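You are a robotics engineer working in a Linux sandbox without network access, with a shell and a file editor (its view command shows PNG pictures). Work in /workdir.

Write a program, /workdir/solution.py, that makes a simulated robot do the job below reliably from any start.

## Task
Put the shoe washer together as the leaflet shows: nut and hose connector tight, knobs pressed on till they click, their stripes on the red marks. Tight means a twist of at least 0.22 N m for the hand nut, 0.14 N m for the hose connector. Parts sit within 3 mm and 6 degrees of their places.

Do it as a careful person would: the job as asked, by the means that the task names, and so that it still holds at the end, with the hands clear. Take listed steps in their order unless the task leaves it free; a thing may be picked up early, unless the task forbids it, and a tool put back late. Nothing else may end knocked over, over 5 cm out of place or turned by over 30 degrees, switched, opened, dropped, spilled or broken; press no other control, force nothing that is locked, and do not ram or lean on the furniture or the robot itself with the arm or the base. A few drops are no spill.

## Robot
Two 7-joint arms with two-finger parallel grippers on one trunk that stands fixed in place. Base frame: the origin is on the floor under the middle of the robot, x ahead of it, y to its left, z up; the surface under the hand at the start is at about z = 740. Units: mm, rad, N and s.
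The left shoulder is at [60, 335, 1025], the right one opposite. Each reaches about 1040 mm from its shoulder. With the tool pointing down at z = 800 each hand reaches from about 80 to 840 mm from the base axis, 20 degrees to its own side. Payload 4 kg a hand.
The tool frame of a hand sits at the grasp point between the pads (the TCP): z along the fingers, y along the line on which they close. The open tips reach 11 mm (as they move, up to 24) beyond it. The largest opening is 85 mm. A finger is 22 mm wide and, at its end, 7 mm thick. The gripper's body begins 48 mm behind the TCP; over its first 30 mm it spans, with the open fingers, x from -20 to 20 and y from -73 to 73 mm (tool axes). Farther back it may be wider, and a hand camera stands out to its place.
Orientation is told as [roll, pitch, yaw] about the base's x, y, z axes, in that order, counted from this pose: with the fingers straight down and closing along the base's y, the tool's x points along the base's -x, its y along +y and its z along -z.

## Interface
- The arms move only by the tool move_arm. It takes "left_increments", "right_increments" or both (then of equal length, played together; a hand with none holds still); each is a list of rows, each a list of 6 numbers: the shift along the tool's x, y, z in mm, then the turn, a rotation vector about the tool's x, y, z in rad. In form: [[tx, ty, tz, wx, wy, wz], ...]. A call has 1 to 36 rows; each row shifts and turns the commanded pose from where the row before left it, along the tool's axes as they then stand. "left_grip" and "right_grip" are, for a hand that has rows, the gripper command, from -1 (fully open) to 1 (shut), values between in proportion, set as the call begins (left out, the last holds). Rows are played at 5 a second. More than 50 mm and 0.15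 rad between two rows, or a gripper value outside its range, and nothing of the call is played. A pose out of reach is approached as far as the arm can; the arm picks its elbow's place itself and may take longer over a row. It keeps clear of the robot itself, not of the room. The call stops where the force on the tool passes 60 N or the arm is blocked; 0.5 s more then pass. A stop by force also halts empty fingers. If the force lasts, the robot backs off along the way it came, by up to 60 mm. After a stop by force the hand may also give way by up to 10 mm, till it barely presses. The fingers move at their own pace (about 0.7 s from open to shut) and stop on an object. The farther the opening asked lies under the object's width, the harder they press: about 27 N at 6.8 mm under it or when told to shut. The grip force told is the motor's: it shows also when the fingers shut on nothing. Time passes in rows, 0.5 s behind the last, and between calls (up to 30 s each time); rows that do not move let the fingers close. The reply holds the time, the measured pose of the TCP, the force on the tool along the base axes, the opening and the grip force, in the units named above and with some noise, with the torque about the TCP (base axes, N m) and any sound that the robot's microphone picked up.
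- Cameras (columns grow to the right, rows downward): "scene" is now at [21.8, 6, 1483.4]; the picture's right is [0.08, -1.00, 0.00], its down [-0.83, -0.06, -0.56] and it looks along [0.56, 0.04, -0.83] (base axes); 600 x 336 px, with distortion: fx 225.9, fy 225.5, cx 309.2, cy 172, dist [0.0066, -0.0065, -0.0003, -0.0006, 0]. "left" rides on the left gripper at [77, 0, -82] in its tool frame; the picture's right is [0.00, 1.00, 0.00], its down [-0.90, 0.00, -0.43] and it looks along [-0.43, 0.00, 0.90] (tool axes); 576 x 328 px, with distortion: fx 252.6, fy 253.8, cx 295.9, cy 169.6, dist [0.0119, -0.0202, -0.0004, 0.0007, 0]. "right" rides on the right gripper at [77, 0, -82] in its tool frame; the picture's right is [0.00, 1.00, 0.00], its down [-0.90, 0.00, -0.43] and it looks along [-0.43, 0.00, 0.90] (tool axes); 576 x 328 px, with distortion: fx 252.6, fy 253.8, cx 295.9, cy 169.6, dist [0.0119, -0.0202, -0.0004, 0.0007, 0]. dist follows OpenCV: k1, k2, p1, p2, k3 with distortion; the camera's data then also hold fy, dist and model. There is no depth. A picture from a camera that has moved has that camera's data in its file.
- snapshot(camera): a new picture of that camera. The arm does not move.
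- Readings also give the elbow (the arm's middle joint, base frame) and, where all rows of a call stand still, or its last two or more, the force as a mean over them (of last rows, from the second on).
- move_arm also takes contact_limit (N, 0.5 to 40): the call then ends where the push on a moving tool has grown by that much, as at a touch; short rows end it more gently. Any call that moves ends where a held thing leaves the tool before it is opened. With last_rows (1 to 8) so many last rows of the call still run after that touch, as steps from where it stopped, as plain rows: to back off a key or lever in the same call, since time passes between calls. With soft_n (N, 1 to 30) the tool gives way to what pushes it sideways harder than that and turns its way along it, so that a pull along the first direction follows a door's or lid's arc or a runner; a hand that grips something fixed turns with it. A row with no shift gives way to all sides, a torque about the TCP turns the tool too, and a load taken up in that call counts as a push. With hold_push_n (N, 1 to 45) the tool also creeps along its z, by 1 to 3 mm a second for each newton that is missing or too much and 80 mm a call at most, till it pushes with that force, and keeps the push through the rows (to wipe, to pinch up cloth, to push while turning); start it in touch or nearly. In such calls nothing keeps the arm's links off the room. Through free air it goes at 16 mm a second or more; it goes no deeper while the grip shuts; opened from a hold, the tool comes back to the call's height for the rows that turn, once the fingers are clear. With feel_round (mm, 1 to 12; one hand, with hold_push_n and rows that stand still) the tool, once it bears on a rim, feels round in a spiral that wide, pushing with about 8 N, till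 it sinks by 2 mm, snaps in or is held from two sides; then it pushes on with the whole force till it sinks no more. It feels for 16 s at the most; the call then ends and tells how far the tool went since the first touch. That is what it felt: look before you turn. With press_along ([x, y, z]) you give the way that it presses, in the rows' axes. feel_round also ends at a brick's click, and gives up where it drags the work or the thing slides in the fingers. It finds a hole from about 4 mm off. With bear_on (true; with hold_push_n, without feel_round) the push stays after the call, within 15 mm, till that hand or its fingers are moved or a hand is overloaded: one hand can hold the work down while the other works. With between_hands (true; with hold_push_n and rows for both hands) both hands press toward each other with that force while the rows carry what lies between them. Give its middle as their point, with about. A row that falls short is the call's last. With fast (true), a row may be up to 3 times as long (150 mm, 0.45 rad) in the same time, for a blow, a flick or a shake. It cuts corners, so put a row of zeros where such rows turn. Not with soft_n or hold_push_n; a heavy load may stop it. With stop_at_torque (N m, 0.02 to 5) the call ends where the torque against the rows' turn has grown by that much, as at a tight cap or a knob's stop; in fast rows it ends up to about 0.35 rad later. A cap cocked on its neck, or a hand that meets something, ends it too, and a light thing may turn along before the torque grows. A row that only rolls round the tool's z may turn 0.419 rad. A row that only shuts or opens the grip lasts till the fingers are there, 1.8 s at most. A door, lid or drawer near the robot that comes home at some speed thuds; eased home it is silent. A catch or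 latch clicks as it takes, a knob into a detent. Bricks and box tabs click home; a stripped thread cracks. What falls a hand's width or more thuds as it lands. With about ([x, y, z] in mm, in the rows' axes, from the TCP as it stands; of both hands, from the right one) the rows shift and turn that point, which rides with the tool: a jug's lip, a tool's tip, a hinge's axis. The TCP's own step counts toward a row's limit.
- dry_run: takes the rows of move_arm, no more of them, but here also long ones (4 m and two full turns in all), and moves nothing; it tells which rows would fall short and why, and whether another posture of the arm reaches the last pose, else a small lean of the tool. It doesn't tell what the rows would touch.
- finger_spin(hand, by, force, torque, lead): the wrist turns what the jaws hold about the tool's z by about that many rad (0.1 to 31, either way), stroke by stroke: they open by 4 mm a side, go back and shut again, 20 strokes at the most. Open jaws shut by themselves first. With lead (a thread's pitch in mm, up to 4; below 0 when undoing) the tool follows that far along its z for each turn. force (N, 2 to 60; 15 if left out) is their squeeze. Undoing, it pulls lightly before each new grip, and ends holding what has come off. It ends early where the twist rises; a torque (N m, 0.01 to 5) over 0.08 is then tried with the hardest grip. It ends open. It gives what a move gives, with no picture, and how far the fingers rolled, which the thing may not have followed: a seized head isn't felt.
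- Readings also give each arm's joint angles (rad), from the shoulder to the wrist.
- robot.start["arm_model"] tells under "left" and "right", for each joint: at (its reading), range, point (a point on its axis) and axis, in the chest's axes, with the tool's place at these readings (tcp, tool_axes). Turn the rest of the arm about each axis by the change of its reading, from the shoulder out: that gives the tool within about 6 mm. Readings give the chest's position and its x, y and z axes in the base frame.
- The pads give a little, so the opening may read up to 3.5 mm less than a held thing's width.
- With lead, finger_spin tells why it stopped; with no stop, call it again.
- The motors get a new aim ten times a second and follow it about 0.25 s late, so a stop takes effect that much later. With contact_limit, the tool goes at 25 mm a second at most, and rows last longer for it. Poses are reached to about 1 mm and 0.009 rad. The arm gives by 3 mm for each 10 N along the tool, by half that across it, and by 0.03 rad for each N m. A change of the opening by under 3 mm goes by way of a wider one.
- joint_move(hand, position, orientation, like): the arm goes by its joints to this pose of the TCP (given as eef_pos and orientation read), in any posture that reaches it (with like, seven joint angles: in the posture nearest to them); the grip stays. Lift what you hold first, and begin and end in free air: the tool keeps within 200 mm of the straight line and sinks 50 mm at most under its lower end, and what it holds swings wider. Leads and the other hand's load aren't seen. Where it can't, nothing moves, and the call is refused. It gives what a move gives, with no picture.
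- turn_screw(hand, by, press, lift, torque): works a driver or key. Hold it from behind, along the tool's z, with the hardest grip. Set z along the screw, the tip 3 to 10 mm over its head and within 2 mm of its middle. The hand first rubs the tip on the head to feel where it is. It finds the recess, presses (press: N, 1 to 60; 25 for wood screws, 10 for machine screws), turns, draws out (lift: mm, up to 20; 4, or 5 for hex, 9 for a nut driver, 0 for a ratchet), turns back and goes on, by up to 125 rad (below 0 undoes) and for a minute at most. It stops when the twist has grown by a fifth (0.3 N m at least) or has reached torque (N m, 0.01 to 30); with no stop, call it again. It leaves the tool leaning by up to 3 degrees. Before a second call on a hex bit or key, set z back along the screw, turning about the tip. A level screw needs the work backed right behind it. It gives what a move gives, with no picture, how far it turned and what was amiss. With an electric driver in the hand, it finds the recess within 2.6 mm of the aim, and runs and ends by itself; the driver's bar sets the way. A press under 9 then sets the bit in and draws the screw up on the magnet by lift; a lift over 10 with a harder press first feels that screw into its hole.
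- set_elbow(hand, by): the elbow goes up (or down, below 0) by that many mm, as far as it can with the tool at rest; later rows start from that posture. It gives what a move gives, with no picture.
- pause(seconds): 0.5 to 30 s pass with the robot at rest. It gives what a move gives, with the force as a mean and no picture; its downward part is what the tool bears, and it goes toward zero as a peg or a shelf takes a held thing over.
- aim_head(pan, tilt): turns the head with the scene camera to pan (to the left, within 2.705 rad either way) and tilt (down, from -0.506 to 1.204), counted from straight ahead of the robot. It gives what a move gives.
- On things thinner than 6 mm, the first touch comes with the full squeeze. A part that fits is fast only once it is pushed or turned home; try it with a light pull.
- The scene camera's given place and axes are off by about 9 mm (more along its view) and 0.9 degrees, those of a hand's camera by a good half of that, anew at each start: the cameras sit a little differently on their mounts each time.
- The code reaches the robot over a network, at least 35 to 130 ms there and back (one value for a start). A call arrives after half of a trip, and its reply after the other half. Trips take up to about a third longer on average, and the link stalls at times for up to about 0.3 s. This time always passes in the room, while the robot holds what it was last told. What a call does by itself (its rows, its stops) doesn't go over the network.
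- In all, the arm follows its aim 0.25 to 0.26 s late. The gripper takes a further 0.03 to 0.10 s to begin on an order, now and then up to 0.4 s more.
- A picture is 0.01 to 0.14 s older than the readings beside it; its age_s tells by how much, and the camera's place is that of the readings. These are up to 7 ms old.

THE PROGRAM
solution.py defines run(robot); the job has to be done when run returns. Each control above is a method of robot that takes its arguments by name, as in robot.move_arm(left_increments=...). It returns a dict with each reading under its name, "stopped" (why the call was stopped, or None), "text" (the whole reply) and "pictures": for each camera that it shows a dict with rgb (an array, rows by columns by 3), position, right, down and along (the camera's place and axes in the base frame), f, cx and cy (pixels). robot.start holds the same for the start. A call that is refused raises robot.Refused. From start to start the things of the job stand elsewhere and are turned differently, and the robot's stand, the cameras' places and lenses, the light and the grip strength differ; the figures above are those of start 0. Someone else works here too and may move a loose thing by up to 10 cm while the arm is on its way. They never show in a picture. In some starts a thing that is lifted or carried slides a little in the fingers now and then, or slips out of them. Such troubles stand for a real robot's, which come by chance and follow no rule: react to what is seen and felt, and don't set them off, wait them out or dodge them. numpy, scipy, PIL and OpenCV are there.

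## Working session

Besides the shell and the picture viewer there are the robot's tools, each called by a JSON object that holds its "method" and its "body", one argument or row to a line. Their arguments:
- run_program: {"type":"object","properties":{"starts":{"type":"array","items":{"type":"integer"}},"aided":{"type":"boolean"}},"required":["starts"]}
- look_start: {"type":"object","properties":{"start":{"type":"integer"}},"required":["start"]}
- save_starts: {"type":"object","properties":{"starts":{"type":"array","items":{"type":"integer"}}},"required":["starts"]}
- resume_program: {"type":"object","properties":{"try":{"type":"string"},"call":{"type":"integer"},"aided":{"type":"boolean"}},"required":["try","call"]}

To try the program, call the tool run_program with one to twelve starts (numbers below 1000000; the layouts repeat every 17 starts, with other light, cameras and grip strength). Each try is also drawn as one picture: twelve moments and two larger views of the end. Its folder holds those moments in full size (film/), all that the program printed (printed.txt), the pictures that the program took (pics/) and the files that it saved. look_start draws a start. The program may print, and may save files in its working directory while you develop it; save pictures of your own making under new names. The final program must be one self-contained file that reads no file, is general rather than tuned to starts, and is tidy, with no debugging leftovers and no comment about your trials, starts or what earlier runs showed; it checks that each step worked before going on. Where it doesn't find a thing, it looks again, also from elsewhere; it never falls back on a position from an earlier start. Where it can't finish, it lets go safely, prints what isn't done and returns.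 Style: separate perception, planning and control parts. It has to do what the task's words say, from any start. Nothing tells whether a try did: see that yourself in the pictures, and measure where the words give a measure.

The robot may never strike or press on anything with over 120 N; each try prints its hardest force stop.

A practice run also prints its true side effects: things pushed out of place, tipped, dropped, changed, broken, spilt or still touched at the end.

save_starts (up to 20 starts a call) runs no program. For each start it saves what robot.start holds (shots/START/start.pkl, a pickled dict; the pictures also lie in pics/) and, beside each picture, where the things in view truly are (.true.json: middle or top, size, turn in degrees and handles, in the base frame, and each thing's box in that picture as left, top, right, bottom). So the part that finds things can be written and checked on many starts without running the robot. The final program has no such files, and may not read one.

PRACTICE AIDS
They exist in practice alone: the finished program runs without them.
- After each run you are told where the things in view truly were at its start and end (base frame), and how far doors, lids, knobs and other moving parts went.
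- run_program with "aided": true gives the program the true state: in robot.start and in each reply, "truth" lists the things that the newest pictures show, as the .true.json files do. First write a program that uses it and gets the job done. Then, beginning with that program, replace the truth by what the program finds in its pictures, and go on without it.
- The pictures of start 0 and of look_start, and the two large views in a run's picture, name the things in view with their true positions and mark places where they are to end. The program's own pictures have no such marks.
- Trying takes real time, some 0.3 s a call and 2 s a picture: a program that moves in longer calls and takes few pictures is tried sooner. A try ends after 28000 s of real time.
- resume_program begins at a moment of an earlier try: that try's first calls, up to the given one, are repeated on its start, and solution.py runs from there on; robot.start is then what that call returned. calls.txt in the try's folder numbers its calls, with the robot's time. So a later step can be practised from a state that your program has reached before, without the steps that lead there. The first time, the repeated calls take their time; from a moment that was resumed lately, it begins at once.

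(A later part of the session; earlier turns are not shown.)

```bash
cd /workdir; cat src/80_job.py
```

```text
# ======================================================================================
# Control: the job
# ======================================================================================

class Unfinished(Exception):
    """The job can't go on."""


class Job:
    SURVEY_FLOOR = 285.0    # nothing on the table is as high as this
    PERCH_FLOOR = 345.0     # from here a move by the joints can't sink to anything

    def __init__(self, robot):
        self.hands = [Hand(robot, side) for side in SIDES]
        self.first_views = [hand.view(robot.start["pictures"][hand.side]) for hand in self.hands]
        for view in self.first_views:
            view.camera.balance([view])
        self.scene = Scene(locate_washer(self.first_views))
        self.planner = Planner(self.scene, [hand.arm for hand in self.hands])
        self.pending = None     # the site at which a part may have been left unchecked

    # ---- moving about

    def room(self, hand, opening=None):
        return Room(hand.arm, self.planner.obstacles(hand.arm), max(hand.opening, opening or 0), hand.load)

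    def drive(self, hand, pose, opening=None, onward=()):
        """Takes a hand to a pose, if there is a way and the arm can also go `onward` from there."""
        for way in itertools.islice(self.room(hand, opening).routes(hand.aim, pose), 4):
            if hand.can_follow([*way, *onward]):
                with suppress(OutOfReach):
                    hand.follow(way, still=1, opening=opening)
                    return True
                break
        note("no way", pose, side=hand.side, q=hand.joints)  #DEBUG
        return False

    def unwind(self, hand):
        """Brings an arm that has swung round its shoulder back to its usual posture, high above the table."""
        note("UNWIND", hand.pose, side=hand.side, q=hand.joints)  #DEBUG
        for perch in hand.arm.perches(hand.aim):
            if self.drive(hand, raised(perch, self.PERCH_FLOOR - self.room(hand).heights(perch)[0])) and hand.take_posture():
                note("unwound", hand.pose, q=hand.joints)  #DEBUG
                return

    def travel(self, hand, pose, opening=None, onward=()):
        """Like `drive`, but with the other hand out of the way and the arm's posture looked after."""
        for other in self.hands:
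            if other is not hand and pose is not hand.arm.rest:
                self.park(other)
        if hand.winding > 1.5:
            self.unwind(hand)
        arrived = self.drive(hand, pose, opening, onward)
        if hand.winding > 1.5 and (len(onward) or not arrived) or hand.joints[1] < 0.1 and not arrived:
            self.unwind(hand)
            arrived = self.drive(hand, pose, opening, onward)
        return arrived

    def park(self, hand):
        if gap(hand.aim, hand.arm.rest)[0] > 20 and not self.travel(hand, hand.arm.rest):
            raise Setback(f"the {hand.side} hand found no way to its rest")

    # ---- looking

    def look_at(self, target, distance, hands=None, **wishes):
        """A view of a point, by the first of the hands that can take one; None if none can."""
        side = np.sign(target[1])
        for hand in hands or sorted(self.hands, key=lambda hand: norm(hand.aim[:2, 3] - target[:2]) - 300 * side * hand.arm.sign):
            for pose in viewpoints(self.room(hand, FULL_OPENING), target, distance, hand.aim, **wishes)[:9:2]:
                if self.travel(hand, pose, FULL_OPENING if hand.load is None and hand.aim[2, 3] > TABLE_HEIGHT + 280 else None):
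                    view = hand.look()
                    keep(self, hand, "at")  #DEBUG
                    return view
        return None

    def look_round(self, target, distance, count=2, **wishes):
        """Views of a point from several directions."""
        views = []
        for _ in range(count):
            view = self.look_at(target, distance, earlier=[view.eye for view in views], **wishes)
            views += [view] if view else []
        return views

    def study_washer(self, hand):
        """Views of the tub from three sides, by which a camera is calibrated and the washer measured."""
        for _ in range(3):
            target = self.scene.washer[:3, 3] + 150 * UP
            views = [self.look_at(target, 290, [hand], roll=roll, wish=apply(turn(z=side) @ turn(y=0.4), UP), floor=self.SURVEY_FLOOR)
                     for roll, side in ((1.7, 4.2), (0, 2.1), (-1.7, 0))]
            views = [view for view in views if view]
            fit = calibrate(views, locate_rails(views, self.scene.washer)) if len(views) > 1 else None
            note("calibrated", fit and fit.pose, share=fit and fit.share)  #DEBUG
            if fit and fit.share > 0.8:
                self.scene.washer = fit.pose
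                return views
            hand.camera.mount = np.eye(4)
            wide = self.look_round(np.array([480, 0, TABLE_HEIGHT]), 520, hands=[hand], floor=self.SURVEY_FLOOR)
            self.scene.washer = locate_washer([*wide, *self.first_views])
        raise Unfinished("the washer wasn't found")

    def survey(self, hand, offset=(0, 0), roll=None):
        """Views of a hand's side of the table."""
        middle, across = self.scene.washer[:3, 3] + (*offset, 0), (215, 430, 640) if hand.side == "left" else (-50, -270, -480)
        spots = [(x, y) for number, y in enumerate(across) for x in (230, 30, -160)[::(-1) ** number]]
        views = [self.look_at(middle + (x, y, 0), 450, [hand], roll=roll, floor=self.SURVEY_FLOOR) for x, y in spots]
        return [view for view in views if view]

    def get_bearings(self):
        for hand in self.hands:
            hand.ease_wrist()
            self.park(hand)
        tub_views, views = [], []
        for hand in self.hands:
            tub_views += self.study_washer(hand)
            own = self.survey(hand)
            hand.camera.balance(own)
            views += own
        self.scene.orient(views, tub_views)
        self.scene.seek_missing(views)
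        self.search(views=views)

    def search_rounds(self, place):
        """Batches of views: round a place, into and behind the washer, then twice over the whole table."""
        middle = self.scene.washer[:3, 3]
        if place is not None:
            yield self.look_round(np.r_[place[:2], TABLE_HEIGHT + 40], 400, 3)
        yield [*self.look_round(middle + 60 * UP, 400),
               *(view for y in (-110, 130) for view in self.look_round(middle + (330, y, 0), 420, 1))]
        for offset, roll in (((50, 40), 1.6), ((-40, -50), -1.6)):
            for hand in self.hands:
                yield self.survey(hand, offset, roll)

    def search(self, place=None, views=()):
        """Looks for the missing parts, from more and more places."""
        rounds, views = self.search_rounds(place), [*views]
        while self.scene.missing():
            note("SEARCH", None, missing=[kind.name for kind in self.scene.missing()], place=place)  #DEBUG
            fresh = next(rounds, None)
            if fresh is None:
                return
            views += fresh
            self.scene.forget_gone(fresh)
            self.scene.seek_missing(views)

    def inspect(self, part):
        """Takes a close look at a part from two sides, and seeks it if it isn't there."""
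        place, views = part.middle, self.look_round(part.middle, 290 if part.kind.is_long else 240)
        if views:
            self.scene.reassess(part, views)
        if part not in self.scene.loose:
            self.scene.seek_missing(views)
            self.search(place, views)

    # ---- picking up

    def choose(self, seats):
        """The plans for the next part of a step."""
        kind = seats[0].kind
        for _ in range(2):
            if len(self.scene.parts(kind)) < len(seats):
                self.search()
            for _ in range(2 * len(seats)):
                unsure = [part for part in self.scene.parts(kind) if not part.views and not self.scene.stands_free(part)]
                if unsure:
                    self.inspect(unsure[0])
            if self.scene.parts(kind):
                break
        else:
            raise Unfinished(f"no {kind.name} was found")
        plans = self.planner.direct_plans(seats) or self.planner.twisting_plans(seats) or self.planner.relay_plans(seats)
        if not plans:
            self.planner.refused.clear()
            for part in self.scene.parts(kind):
                self.inspect(part)
            raise Setback(f"no {kind.name} can be gripped")
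        return plans

    def approach(self, plans):
        """Takes a hand over the first of the plans that its arm really reaches."""
        untried = (plan for plan in plans if not self.planner.is_refused(plan.arm, plan.tool))
        for plan in itertools.islice(untried, 8):
            hand = next(hand for hand in self.hands if hand.arm is plan.arm)
            if self.travel(hand, plan.hover, plan.opening, [plan.tool]):
                return hand, plan
            self.planner.refused.append(plan)
        raise Setback("no way leads to the part")

    def pick_up(self, seats):
        """Grips a part for one of the seats; gives the hand and the seat."""
        hand, plan = self.approach(self.choose(seats))
        part = plan.part
        for _ in range(3):
            note("plan " + part.kind.name, plan.tool, side=hand.side, cost=plan.cost, slant=np.degrees(slant(plan.tool)), opening=plan.opening, seat=plan.seat.pose[:3, 3], way=plan.seat.way)  #DEBUG
            view, seen_from = hand.look(), hand.pose
            keep(self, hand, "hover")  #DEBUG
            if not self.scene.confirm(part, view):
                self.inspect(part)
                raise Setback(f"the {part.kind.name} wasn't where it had been")
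            for gone in self.scene.forget_gone([view], but=part):
                self.search(gone.middle, [view])
            hand, plan = self.approach(self.planner.plans([part], [plan.seat], [hand.arm], plan.tool, [plan.twist]))
            if gap(seen_from, hand.pose)[0] < 40 and not self.scene.missing():
                break
        self.grasp(hand, plan)
        return hand, plan.seat

    def grasp(self, hand, plan):
        part = plan.part
        hand.settle(lifted(plan.tool, [30])[0], within=0.8)
        blocked = hand.go(plan.tool, 12, still=1, contact_limit=5) and gap(hand.pose, plan.tool)[0] > 3
        if not blocked:
            error = step_between(plan.tool, hand.pose) * (1, 0, 1, 0, 1, 0)
            hand.grip(0)
        note("grip", None, blocked=blocked, opening=hand.opening, width=plan.width, F=hand.force, M=hand.torque, off=step_between(plan.tool, hand.pose) * (1, 1, 1, 57, 57, 57))  #DEBUG
        if blocked or abs(hand.opening - plan.width) > 4.5:
            hand.grip(plan.opening)
            hand.go(plan.hover, 20)
            self.inspect(part)
            raise Setback(f"the fingers missed the {part.kind.name}")
        hand.load = Part(part.kind, inverse(plan.tool @ nudge(error)) @ turned(part.pose, plan.twist))
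        self.scene.loose.remove(part)

    # ---- putting in

    def carry(self, hand, seats, margin):
        """Brings the held part over one of the seats, measures both, and gives the way in."""
        for _ in range(3):
            placings = self.planner.placings(hand.arm, hand.load, hand.opening, seats, hand.aim)
            for placing in placings[:12:1 + len(placings) // 8]:
                site = Site(hand, self.scene.washer, placing)
                if self.travel(hand, site.tool(placing.seat.entry + ABOVE_MOUTH), onward=[site.tool(placing.drop)]):
                    break
            else:
                return None
            view, held = hand.look(), Part(hand.load.kind, hand.pose @ hand.load.pose)
            keep(self, hand, "held")  #DEBUG
            seen = fit_held(view, held, hand.pose, self.scene.bodies(), margin)
            note("held " + held.kind.name, None, slip=step_between(np.eye(4), inverse(hand.pose) @ seen @ inverse(hand.load.pose)) * (1, 1, 1, 57, 57, 57), slant=np.degrees(slant(hand.pose)), drop=placing.drop, w=hand.opening, q=hand.joints)  #DEBUG
            hand.load.pose = inverse(hand.pose) @ seen
            if placing.seat.way != "rest":
                self.scene.track_washer(view, [Part(held.kind, seen)])
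            site = Site(hand, self.scene.washer, placing)
            cost, site.drop = (result[0] for result in place_costs(
                hand.arm, self.planner.obstacles(hand.arm), placing.seat, site.tool(0)[None], hand.opening))
            if np.isfinite(cost) and gap(held.pose, seen)[1] < 0.06:
                return site
        return None

    def put_in(self, hand, seats):
        """Puts the held part in one of the seats; False if it is still in the hand."""
        for margin in (0.35, 0.08):     # at first the grasp is trusted, then rather the picture
            site = self.carry(hand, seats, margin)
            if site is None:
                return False
            self.pending = None if site.seat.way in ("screw", "rest") else site
            if FITTINGS[site.seat.way](site):
                self.finish(hand, site)
                return True
            hand.go(site.tool(site.seat.entry + ABOVE_MOUTH), 12)
            self.pending = None
        return False

    def finish(self, hand, site):
        """Tightens a part that is on a thread, lets go of it, draws back and checks that it stayed."""
        seat = site.seat
        if seat.way == "rest":
            self.scene.loose.append(Part(seat.kind, site.home))
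        elif seat.way != "screw" or screw_home(site, Room(hand.arm, self.planner.obstacles(hand.arm), hand.opening + RELEASE)):
            self.pending = site
        else:
            self.scene.loose.append(Part(seat.kind, raised(site.home, seat.travel / 2)))
            raise Setback(f"the {seat.kind.name} didn't draw tight")
        hand.let_go()
        hand.rise(max(HOVER, seat.entry + 50 - site.height), still=1)
        if self.pending and not self.accept_pending():
            raise Setback(f"the {seat.kind.name} isn't in its place")

    def accept_pending(self):
        """Counts the pending site's seat as filled if its part is seen in it; a knob is first turned to its mark."""
        site = self.pending
        seat, hand = site.seat, site.hand
        self.scene.filled[seat] = inverse(self.scene.washer) @ turned(site.home, heading(site.offset))
        error = self.check_seat(seat, hand)
        for _ in range(3 if seat.way == "click" else 0):
            if in_place(error) and abs(error[5]) > deg(2):
                self.twist_knob(site, -error[5])
                error = self.check_seat(seat, hand)
        if not in_place(error):
            del self.scene.filled[seat]
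        self.pending = None
        return in_place(error)

    def check_seat(self, seat, hand):
        """How far a part is off its seat; if one view says that it is off, more are taken."""
        views, likeness = [hand.look()], 0.3 if seat.way == "rail" else 0.15
        keep(self, hand, "seated")  #DEBUG
        self.scene.track_washer(views[0])
        error = self.scene.seat_error(seat, views, likeness)
        if not in_place(error):
            top = apply(self.scene.washer @ self.scene.filled[seat], (0, 0, seat.kind.height))
            error = self.scene.seat_error(seat, [*views, *self.look_round(top, 260, hands=[hand])], likeness)
        return error

    def twist_knob(self, site, angle):
        """Turns a knob that is on its shaft."""
        hand = site.hand
        if not self.travel(hand, site.tool(40), site.width + 14):
            raise Setback("no way leads to the knob")
        hand.go(site.tool(0), 12, still=1, contact_limit=5)
        hand.grip(0)
        site.offset = site.offset @ turn(z=angle)
        hand.go(site.tool(0), still=2, touching=True)
        hand.let_go()
        hand.rise(HOVER, still=1)

    def put_down(self, hand):
        """Stands or lays the held part on the table, or failing that lets go of it as low as the hand can get."""
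        held = Part(hand.load.kind, hand.pose @ hand.load.pose)
        if not any(self.put_in(hand, self.planner.resting_places(hand.arm, held, lying)) for lying in (False, True)):
            hand.go(raised(hand.aim, -self.room(hand).heights(hand.aim)[0]), 12, contact_limit=3)
            hand.let_go()

    # ---- the whole

    def fill_one(self, seats):
        hand, seat = self.pick_up(seats)
        gripped, goal = hand.aim, inverse(self.scene.washer) @ hand.pose @ hand.load.pose
        if hand.rise(8, contact_limit=10):
            hand.go(gripped, touching=True)
            if seat.way == "screw" and norm((goal - seat.pose)[:2, 3]) < 4:
                self.finish(hand, Site(hand, self.scene.washer, Placing(0, seat, turned(seat.pose, heading(goal)), 0)))
                return
            hand.let_go()
            raise Setback(f"the {seat.kind.name} is held fast")
        hand.rise(62)
        if not self.put_in(hand, [seat]) and not (len(seats) > 1 and self.put_in(hand, seats)):
            raise Setback(f"the {seat.kind.name} didn't go in")
        self.planner.refused.clear()

    def free(self, hand):
        """Lifts a hand clear of whatever it is at; unless it carries a part, it lets go first."""
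        if hand.load is None and hand.width < hand.opening - 2:
            hand.let_go()
        if self.room(hand).clearance(hand.aim) < 10:
            hand.rise(60, contact_limit=12)

    def recover(self):
        """Frees the hands, lifts them clear and finds what has gone astray."""
        for hand in self.hands:
            if gap(hand.aim, hand.arm.rest)[0] > 20:
                self.free(hand)
                place = hand.pose[:3, 3]
                if hand.load is not None:
                    self.put_down(hand)
                if self.pending:
                    self.accept_pending()
                self.search(place)

    def fill(self, step):
        """Fills the seats of one of the leaflet's steps."""
        tries, upset = 14 + 4 * len(step), False
        tries = 7 + 3 * len(step)  #DEBUG
        while upset or self.scene.vacant(step):
            if tries == 0: note("SKIP STEP"); self.recover(); self.scene.filled.update({seat: seat.pose for seat in self.scene.vacant(step)}); SKIPPED.append(step); return  #DEBUG
            if tries == 0:
                raise Unfinished(f"the {step[0].kind.name} couldn't be fitted")
            tries -= 1
            try:
                if upset:
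                    self.recover()
                    upset = False
                else:
                    self.fill_one(self.scene.vacant(step))
            except Setback as setback:
                print(f"Trying again: {setback}.")
                upset = True

    def check_all(self):
        """Looks the washer over, and takes the parts that are no longer in place off the list."""
        views = self.look_round(apply(self.scene.washer, (60, 0, TUB_TOP)), 330, 3)
        for view in views:
            self.scene.track_washer(view)
        for seat in [seat for seat in self.scene.filled if seat.way != "slide"]:
            if self.scene.seat_error(seat, views) is None:
                del self.scene.filled[seat]

    def assemble(self):
        self.get_bearings()
        for _ in range(2):
            for step in self.scene.steps:
                self.fill(step)
            self.check_all()
            if SKIPPED: return  #DEBUG
            if not self.scene.vacant():
                break

    def withdraw(self):
        """Ends with empty hands, clear of everything."""
        for hand in self.hands:
            for _ in range(3):
                try:
                    if hand.load is not None:
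                        self.put_down(hand)
                    self.free(hand)
                    self.park(hand)
                    break
                except Setback as setback:
                    print(f"Withdrawing: {setback}.")


def in_place(error):
    return error is not None and norm(error[:2]) < 2.7 and abs(error[2]) < 4


def run(robot):
    job = Job(robot)
    try:
        job.assemble()
    except (Unfinished, Setback, robot.Refused) as reason:
        print(f"Stopping: {reason}.")
    job.withdraw()
    vacant = job.scene.vacant()
    print("Not fitted: " + ", ".join(seat.kind.name for seat in vacant) + "." if vacant else "The shoe washer is together.")
```

```bash
cd /workdir; cat src/70_hand.py src/75_fitting.py
```

```text
# ======================================================================================
# Control: a hand
# ======================================================================================

class Setback(Exception):
    """Something didn't go as planned; the step is to be tried anew."""


class OutOfReach(Setback):
    """The arm fell short of a pose."""


class Hand:
    """Moves one hand and keeps its readings."""

    def __init__(self, robot, side):
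        self.robot, self.side, self.arm = robot, side, Arm(side, robot.start)
        self.camera, self.heard = Camera(), ""
        self.load, self.width = None, FULL_OPENING      # the held part, in the tool's frame, and the opening asked for
        self._read(robot.start)
        self.aim = self.pose

    def _read(self, reply):
        def reading(name):
            return np.array(reply[f"{self.side}_{name}"], float)

        self.orientation, self.joints = reading("orientation"), reading("joint angles")
        self.pose = frame(reading("eef_pos"), Rotation.from_euler("xyz", self.orientation).as_matrix()) @ downward()
        self.force = reading("mean force" if f"{self.side}_mean force" in reply else "ft_force")
        self.torque, self.opening = reading("wrist_torque"), float(reading("opening"))
        self.heard += str(reply.get("heard") or "")
        CLOCK[0] = float(reply["time"]); CLOCK[1] += 1  #DEBUG
        CLOCK[3] = self.joints  #DEBUG
        if CLOCK[0] > CAP[0]: CAP[0] = 1e9; raise Unfinished("time cap")  #DEBUG
        if reply.get("heard"): note("HEARD", None, what=reply["heard"])  #DEBUG

    @property
    def winding(self):
        """How far the first joint has swung away from the hand's bearing."""
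        return abs(self.joints[0] - self.arm.posture(self.pose)[0])

    def _rows(self, poses):
        return [step_between(before, after).tolist() for before, after in zip([self.aim, *poses], poses)]

    def can_follow(self, poses):
        """Asks the robot whether the arm, as it stands, gets along a way."""
        stride = int(np.ceil(len(poses) / 36))
        try:
            reply = self.robot.dry_run(**{f"{self.side}_increments": self._rows(poses[::-1][::stride][::-1])})
        except self.robot.Refused as refusal:  #NAME
            note("dry run refused", None, why=refusal)  #DEBUG
            return False
        CLOCK[1] += 1  #DEBUG
        if "fall short" in reply["text"]: note("dry run", poses[-1], text=reply["text"][:400].replace("\n", " "))  #DEBUG
        return "fall short" not in reply["text"]

    def follow(self, poses, still=0, opening=None, touching=False, **limits):
        """Goes through poses, a row each; True if a limit on force or torque ended it early."""
        poses = [*poses]
        poses += [poses[-1] if poses else self.aim] * still
        if opening is not None and opening != self.width:
            self.width = opening
            limits[f"{self.side}_grip"] = float(np.clip(1 - 2 * opening / FULL_OPENING, -1, 1))
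        for first in range(0, len(poses), 36):
            chunk = poses[first:first + 36]
            reply = self.robot.move_arm(**{f"{self.side}_increments": self._rows(chunk)}, **limits)
            self._read(reply)
            stop, short = reply["stopped"] or "", any("out of reach" in name for name in reply)
            if stop and "asked" not in stop or short: note("STOP", self.pose, text=reply["text"][:300].replace("\n", " "))  #DEBUG
            self.aim = self.pose if stop or short else chunk[-1]
            if self.load is not None and ("left the tool" in stop or self.opening < min(self.load.kind.widths) / 2):
                kind, self.load = self.load.kind, None
                raise Setback(f"the {kind.name} left the fingers")
            if "asked" in stop or "left the tool" in stop:
                return True
            if short and gap(self.pose, chunk[-1])[0] > 4 and "force" not in stop:
                raise OutOfReach("a pose was out of reach")
            if stop:
                raise Setback(stop)
        if not touching and norm(self.force) < 3:
            self.aim = blend(self.aim, self.pose, 0.5)
        return False

    def go(self, pose, pace=30.0, **options):
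        return self.follow(line(self.aim, pose, pace), **options)

    def settle(self, pose, point=(0, 0, 0), within=0.5):
        """Goes to a pose, and corrects till a point in the tool's frame is where it should be."""
        for _ in range(4):
            self.go(pose, 20, still=1)
            if norm((apply(self.pose, point) - apply(pose, point)) * (1, 1, 0.4)) < within:
                break

    def ease_wrist(self):
        """Turns the last joint half way back from its end, near which the tool's pose doesn't tell how it is wound."""
        self.go(self.aim @ turn(z=-self.arm.sign * self.joints[6] / 2))

    def take_posture(self):
        """Brings the arm to its usual posture, with the tool ending where it is; False if it can't."""
        try:
            self._read(self.robot.joint_move(hand=self.side, position=self.pose[:3, 3].tolist(),
                                             orientation=self.orientation.tolist(), like=self.arm.posture(self.pose)))
        except self.robot.Refused as refusal:  #NAME
            note("joint move refused", None, why=refusal)  #DEBUG
            return False
        self.aim = self.pose
        return self.winding < 1

    def rise(self, height, **options):
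        """Draws the fingers off whatever is between them."""
        return self.go(lifted(self.aim, [height])[0], 20, **options)

    def grip(self, opening):
        self.follow([], still=1, opening=opening, touching=True)

    def let_go(self):
        self.load = None
        self.grip(min(round(self.opening) + RELEASE, FULL_OPENING))
        self.aim = self.pose

    def view(self, picture):
        return View(picture, self.camera, self.pose, [Body(finger_solids(round(self.opening)), self.pose)])

    def look(self):
        CLOCK[1] += 1  #DEBUG
        return self.view(self.robot.snapshot(camera=self.side)["pictures"][self.side])
# ======================================================================================
# Control: putting a held part in
# ======================================================================================

LINE_UP = 6.0   # a part is lined up this far above its place, which allows for its having slid in the fingers
# Shifts and turns to try in turn when a part meets the rim of its place.
NUDGES = [nudge((x, y, 0, 0, 0, angle)) for x, y, angle in (
    (0, 0, 0), (0.9, 0, 0.05), (-0.9, 0, -0.05), (0, 0.9, -0.05), (0, -0.9, 0.05),
    (1.4, 1.4, 0), (-1.4, -1.4, 0), (-1.4, 1.4, 0), (1.4, -1.4, 0))]


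class Site:
    """A held part's way into its seat.  Heights are those of the part above the seat."""

    def __init__(self, hand, washer, placing):
        self.hand, self.seat, self.drop = hand, placing.seat, placing.drop
        self.home, self.hold, self.width = washer @ placing.goal, hand.load.pose, hand.opening
        self.offset = np.eye(4)

    def tool(self, height, offset=None):
        return raised(self.home @ (self.offset if offset is None else offset), height) @ inverse(self.hold)

    @property
    def height(self):
        return (self.hand.pose @ self.hold - self.home)[2, 3]

    @property
    def push(self):
        """The force on the part's underside, in the seat's axes; across a long part the wrist's torque tells it best."""
        lever = self.hand.pose[:3, :3] @ self.hold[:3, 3] / 1000
        return (self.hand.force + 2 * np.cross(self.hand.torque, lever) / (lever @ lever)) / 3 @ self.home[:3, :3]

    def give_way(self, rate):
        """Shifts the way in to the side that the hand is pushed to, by `rate` mm for each N."""
        self.offset = shift(*self.hand.force * (rate, rate, 0) @ self.home[:3, :3]) @ self.offset

    def line_up(self, height, offset):
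        """Holds the part at a height over the seat; from lower down it is first drawn straight up."""
        self.offset = offset
        if self.height < height - 3:
            self.hand.go(raised(self.hand.aim, height - self.height), 20)
        self.hand.settle(self.tool(height), self.hold[:3, 3])

    def lower(self, height, force):
        """Lowers the part to a height or till it pushes with a force; True for the latter."""
        touched = self.hand.go(self.tool(height), 12, still=2, touching=True, contact_limit=force)
        note("lower", None, to=height, at=self.height, touched=touched, F=self.hand.force, M=self.hand.torque, off=step_between(self.home, self.hand.pose @ self.hold) * (1, 1, 1, 57, 57, 57))  #DEBUG
        return touched

    def meet(self, height):
        """Lowers the part till it bears lightly on something; True if that is below a height."""
        return any(self.lower(-8, 3) and self.height < height for _ in range(2))


def slide_on(site):
    """Threads a part on the spindle and takes it down as far as the hand can go."""
    square = SPINDLE_TOP - site.seat.pose[2, 3]
    turns = [turn(z=angle) for angle in (0.25, -0.25, 0.5, -0.5, 0.78)] if site.seat.kind.symmetry else []
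    for offset in (*NUDGES[:5], *turns, *NUDGES[5:]):
        site.line_up(site.seat.entry + LINE_UP, offset)
        for _ in range(4):
            if not site.lower(site.drop - 1, 6) or site.height < site.drop + 3:
                return True
            if site.height > square - 6:
                break
            site.give_way(0.15)
        else:
            return site.height < MOST_DROP
    return False


def set_in_holder(site):
    """Lowers a part into a holder till it stands."""
    for offset in NUDGES:
        site.line_up(site.seat.entry + LINE_UP, offset)
        if site.meet(site.seat.entry - 4):
            return True
    return False


def set_on_table(site):
    site.line_up(15, np.eye(4))
    site.lower(-10, 3)
    return True


def press_on(site):
    """Presses a knob on its shaft till it clicks, or else holds against a light pull."""
    hand = site.hand

    def clicked():
        return "snap" in hand.heard or "click" in hand.heard

    for offset in NUDGES:
        site.line_up(site.seat.entry + LINE_UP, offset @ turn(z=-heading(offset)))
        hand.heard = ""
        site.lower(-3, 9)
        if site.height > 7 and not clicked():
            continue
        for _ in range(3):
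            if not clicked():
                site.lower(-10, 12)
        pressed = site.height
        hand.go(site.tool(pressed), touching=True)
        if clicked() or hand.go(site.tool(pressed + 5), 3, touching=True, contact_limit=2.5) and site.height < pressed + 3:
            return True
    return False


def rail_offset(kind, out, along, skew, lead):
    """A plate shifted outward and along the wall, and turned off it about its leading edge."""
    edge = shift(-20 * lead, kind.solids[1].middle[1])
    return shift(-along * lead, out) @ edge @ turn(z=-skew * lead) @ inverse(edge)


def lay_against_rail(site, height, lead, more):
    """Swings a plate over a rail's lips, edge first, till it bears lightly on the slot's back and side."""
    hand, kind = site.hand, site.seat.kind
    way = ((-2, -2.5 - more, 0.21), (0.5, -2.5 - more, 0.21), (0.5, -0.5, 0.21), (0.5, 1.8 + more, 0.21),
           (0.5, 1.8 + more, 0.14), (1, 1.8 + more, 0.07), (1, 1.8 + more, 0), (2, 1.5 + more, 0))
    hand.follow([site.tool(height, rail_offset(kind, *step, lead)) for step in way], still=2, touching=True)
    out = 2.0
    for _ in range(3):
        inward = -site.push[1]
        note("laid", None, out=out, push=site.push, F=hand.force, M=hand.torque)  #DEBUG
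        if 0.5 < inward < 2.2:
            break
        out += 1.5 if inward < 1 else -1.0
        hand.go(site.tool(height, rail_offset(kind, out, 1.5 + more, 0, lead)), still=2, touching=True)
    site.offset = rail_offset(kind, out - 0.5, 1 + more, 0, lead)
    return out - 2


def slot_in(site):
    """Slides a plate into its rail.

    The slot has next to no play, but its back and sides stand higher than its lips.  So the plate is
    brought over the lips, laid against back and side, and only then lowered.
    """
    gate = RAIL_TOP - 2.3 - RAIL_FOOT
    for lead, more in ((1, 0), (-1, 1.5), (1, 1.5), (-1, 0.8)):
        site.line_up(gate + 10, rail_offset(site.seat.kind, -4 - more, -2.5 - more, 0.21, lead))
        if site.lower(gate, 3):
            gate = site.height + 3 if more else gate    # on the lips already: it has slid in the fingers
            continue
        farther = lay_against_rail(site, gate, lead, more)
        if site.lower(gate - 11, 5):
            continue
        site.offset = shift(y=farther / 2)
        if site.lower(gate - 35, 6) or site.push[1] < -3.3:
            continue
        for _ in range(4):
            site.offset = site.offset @ turn(z=0.1 * site.hand.torque[2])
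            if not site.lower(-3, 7) or site.height < 7:
                # Far from the slot's middle it has gone down in front of the lips.
                return norm((site.hand.pose @ site.hold - site.home)[:2, 3]) < 4 and (site.height < 3 or site.meet(7))
            site.give_way(0.12)
    return False


class Thread:
    """Turns a part on a thread, stroke by stroke, about the upright through it."""

    def __init__(self, site, room):
        self.site, self.hand = site, site.hand
        self.height, self.angle = max(site.height - 0.5, 0), 0.0
        self.low, self.high = (self._free_angle(room, way) for way in (-1, 1))

    def tool(self, angle, height):
        return self.site.tool(height, self.site.offset @ turn(z=angle))

    def _free_angle(self, room, way):
        """How far the hand can turn one way, with the part both up and down."""
        angles = way * np.arange(0.1, 2.5, 0.1)
        poses = np.array([[self.tool(angle, height) for height in (self.height, 0)] for angle in angles])
        rolls = room.arm.roll(poses[:, 0])
        free = (room.arm.strain(poses).max(1) < 0.9) & (room.clearance(poses).min(1) > 1)
        free &= abs(np.diff(rolls, prepend=room.arm.roll(self.tool(0, 0)))) < 1
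        count = int(np.cumprod(free).sum())
        while count > 4 and not self.hand.can_follow(poses[:count, 0]):
            count = count * 2 // 3
        return angles[max(count, 4) - 1]

    def _turn_to(self, end, pace, lead, **options):
        """Turns by `pace` a row and sinks by `lead` a turn; True if a limit stopped it."""
        def height(angle):
            return max(0, self.height + lead * (angle - self.angle) / (2 * np.pi))

        angles = np.linspace(self.angle, end, int(abs(end - self.angle) / pace) + 2)[1:]
        stopped = self.hand.follow([self.tool(angle, height(angle)) for angle in angles], touching=True, **options)
        if stopped:
            middle = (self.angle + end) / 2
            end = middle + heading(self.hand.pose @ inverse(self.tool(middle, 0)))
        self.height, self.angle = height(end), end
        return stopped

    def twist(self):
        """The twist with which the part resists being turned home, in N m."""
        arm = (self.hand.pose - self.site.home)[:3, 3] / 1000
        return (self.hand.torque + np.cross(arm, self.hand.force))[2]

    def stroke(self):
        """Turns to the end of the hand's range; True if the part began to resist."""
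        return self._turn_to(self.low, 0.14, self.site.seat.lead, stop_at_torque=0.1)

    def regrip(self):
        """Lets go, turns back by whole facets of the part, and grips again."""
        facet = 2 * np.pi / self.site.seat.kind.facets
        self.site.give_way(0.1)
        self.hand.let_go()
        self._turn_to(self.angle + max((self.high - self.angle) // facet, 1) * facet, 0.3, 0, still=1, fast=True)
        self.hand.aim = self.hand.pose
        self.hand.go(self.tool(self.angle, self.height))
        self.hand.grip(0)

    def tighten(self):
        """Turns on by small steps; True once the twist that is wanted is reached."""
        seat, twist = self.site.seat, 0.0
        while self.angle > self.low - 0.05:
            self._turn_to(self.angle - (0.1 if twist < 0.5 * seat.twist else 0.05), 0.14, seat.lead, still=1)
            twist = self.twist()
            note("tighten", None, angle=self.angle, z=self.site.height, twist=twist, F=self.hand.force)  #DEBUG
            if seat.twist < twist < seat.twist + 0.08:
                self.hand.follow([], still=1, touching=True)
                twist = (twist + self.twist()) / 2
                note("again", None, twist=twist)  #DEBUG
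            if twist > seat.twist:
                return True
            if twist < 0.06:
                break
        return False


def screw_home(site, room):
    """Turns a part that is on its thread till it is tight; True if it got so."""
    hand = site.hand
    thread, hand.load = Thread(site, room), None
    left = 2 * np.pi * (2 + 1.5 * site.seat.travel / site.seat.lead)
    note("thread", None, low=thread.low, high=thread.high, height=thread.height)  #DEBUG
    while left > 0 and hand.opening > site.width - 6:
        start = thread.angle
        resisted = thread.stroke()
        note("stroke", None, resisted=resisted, angle=thread.angle, height=thread.height, z=site.height, F=hand.force, M=hand.torque, w=hand.opening)  #DEBUG
        if resisted and thread.tighten():
            return True
        left -= max(start - thread.angle, 0.5)
        if thread.angle < thread.low + 0.3:
            thread.regrip()
    return False


def set_on_thread(site):
    """Lowers a part over its stud till it bears on the thread."""
    for offset in NUDGES:
        site.line_up(site.seat.entry + LINE_UP, offset)
        if site.meet(site.seat.entry - 2.5):
            return True
    return False


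FITTINGS = {"slide": slide_on, "screw": set_on_thread, "rail": slot_in, "click": press_on, "set": set_in_holder,
            "rest": set_on_table}
```

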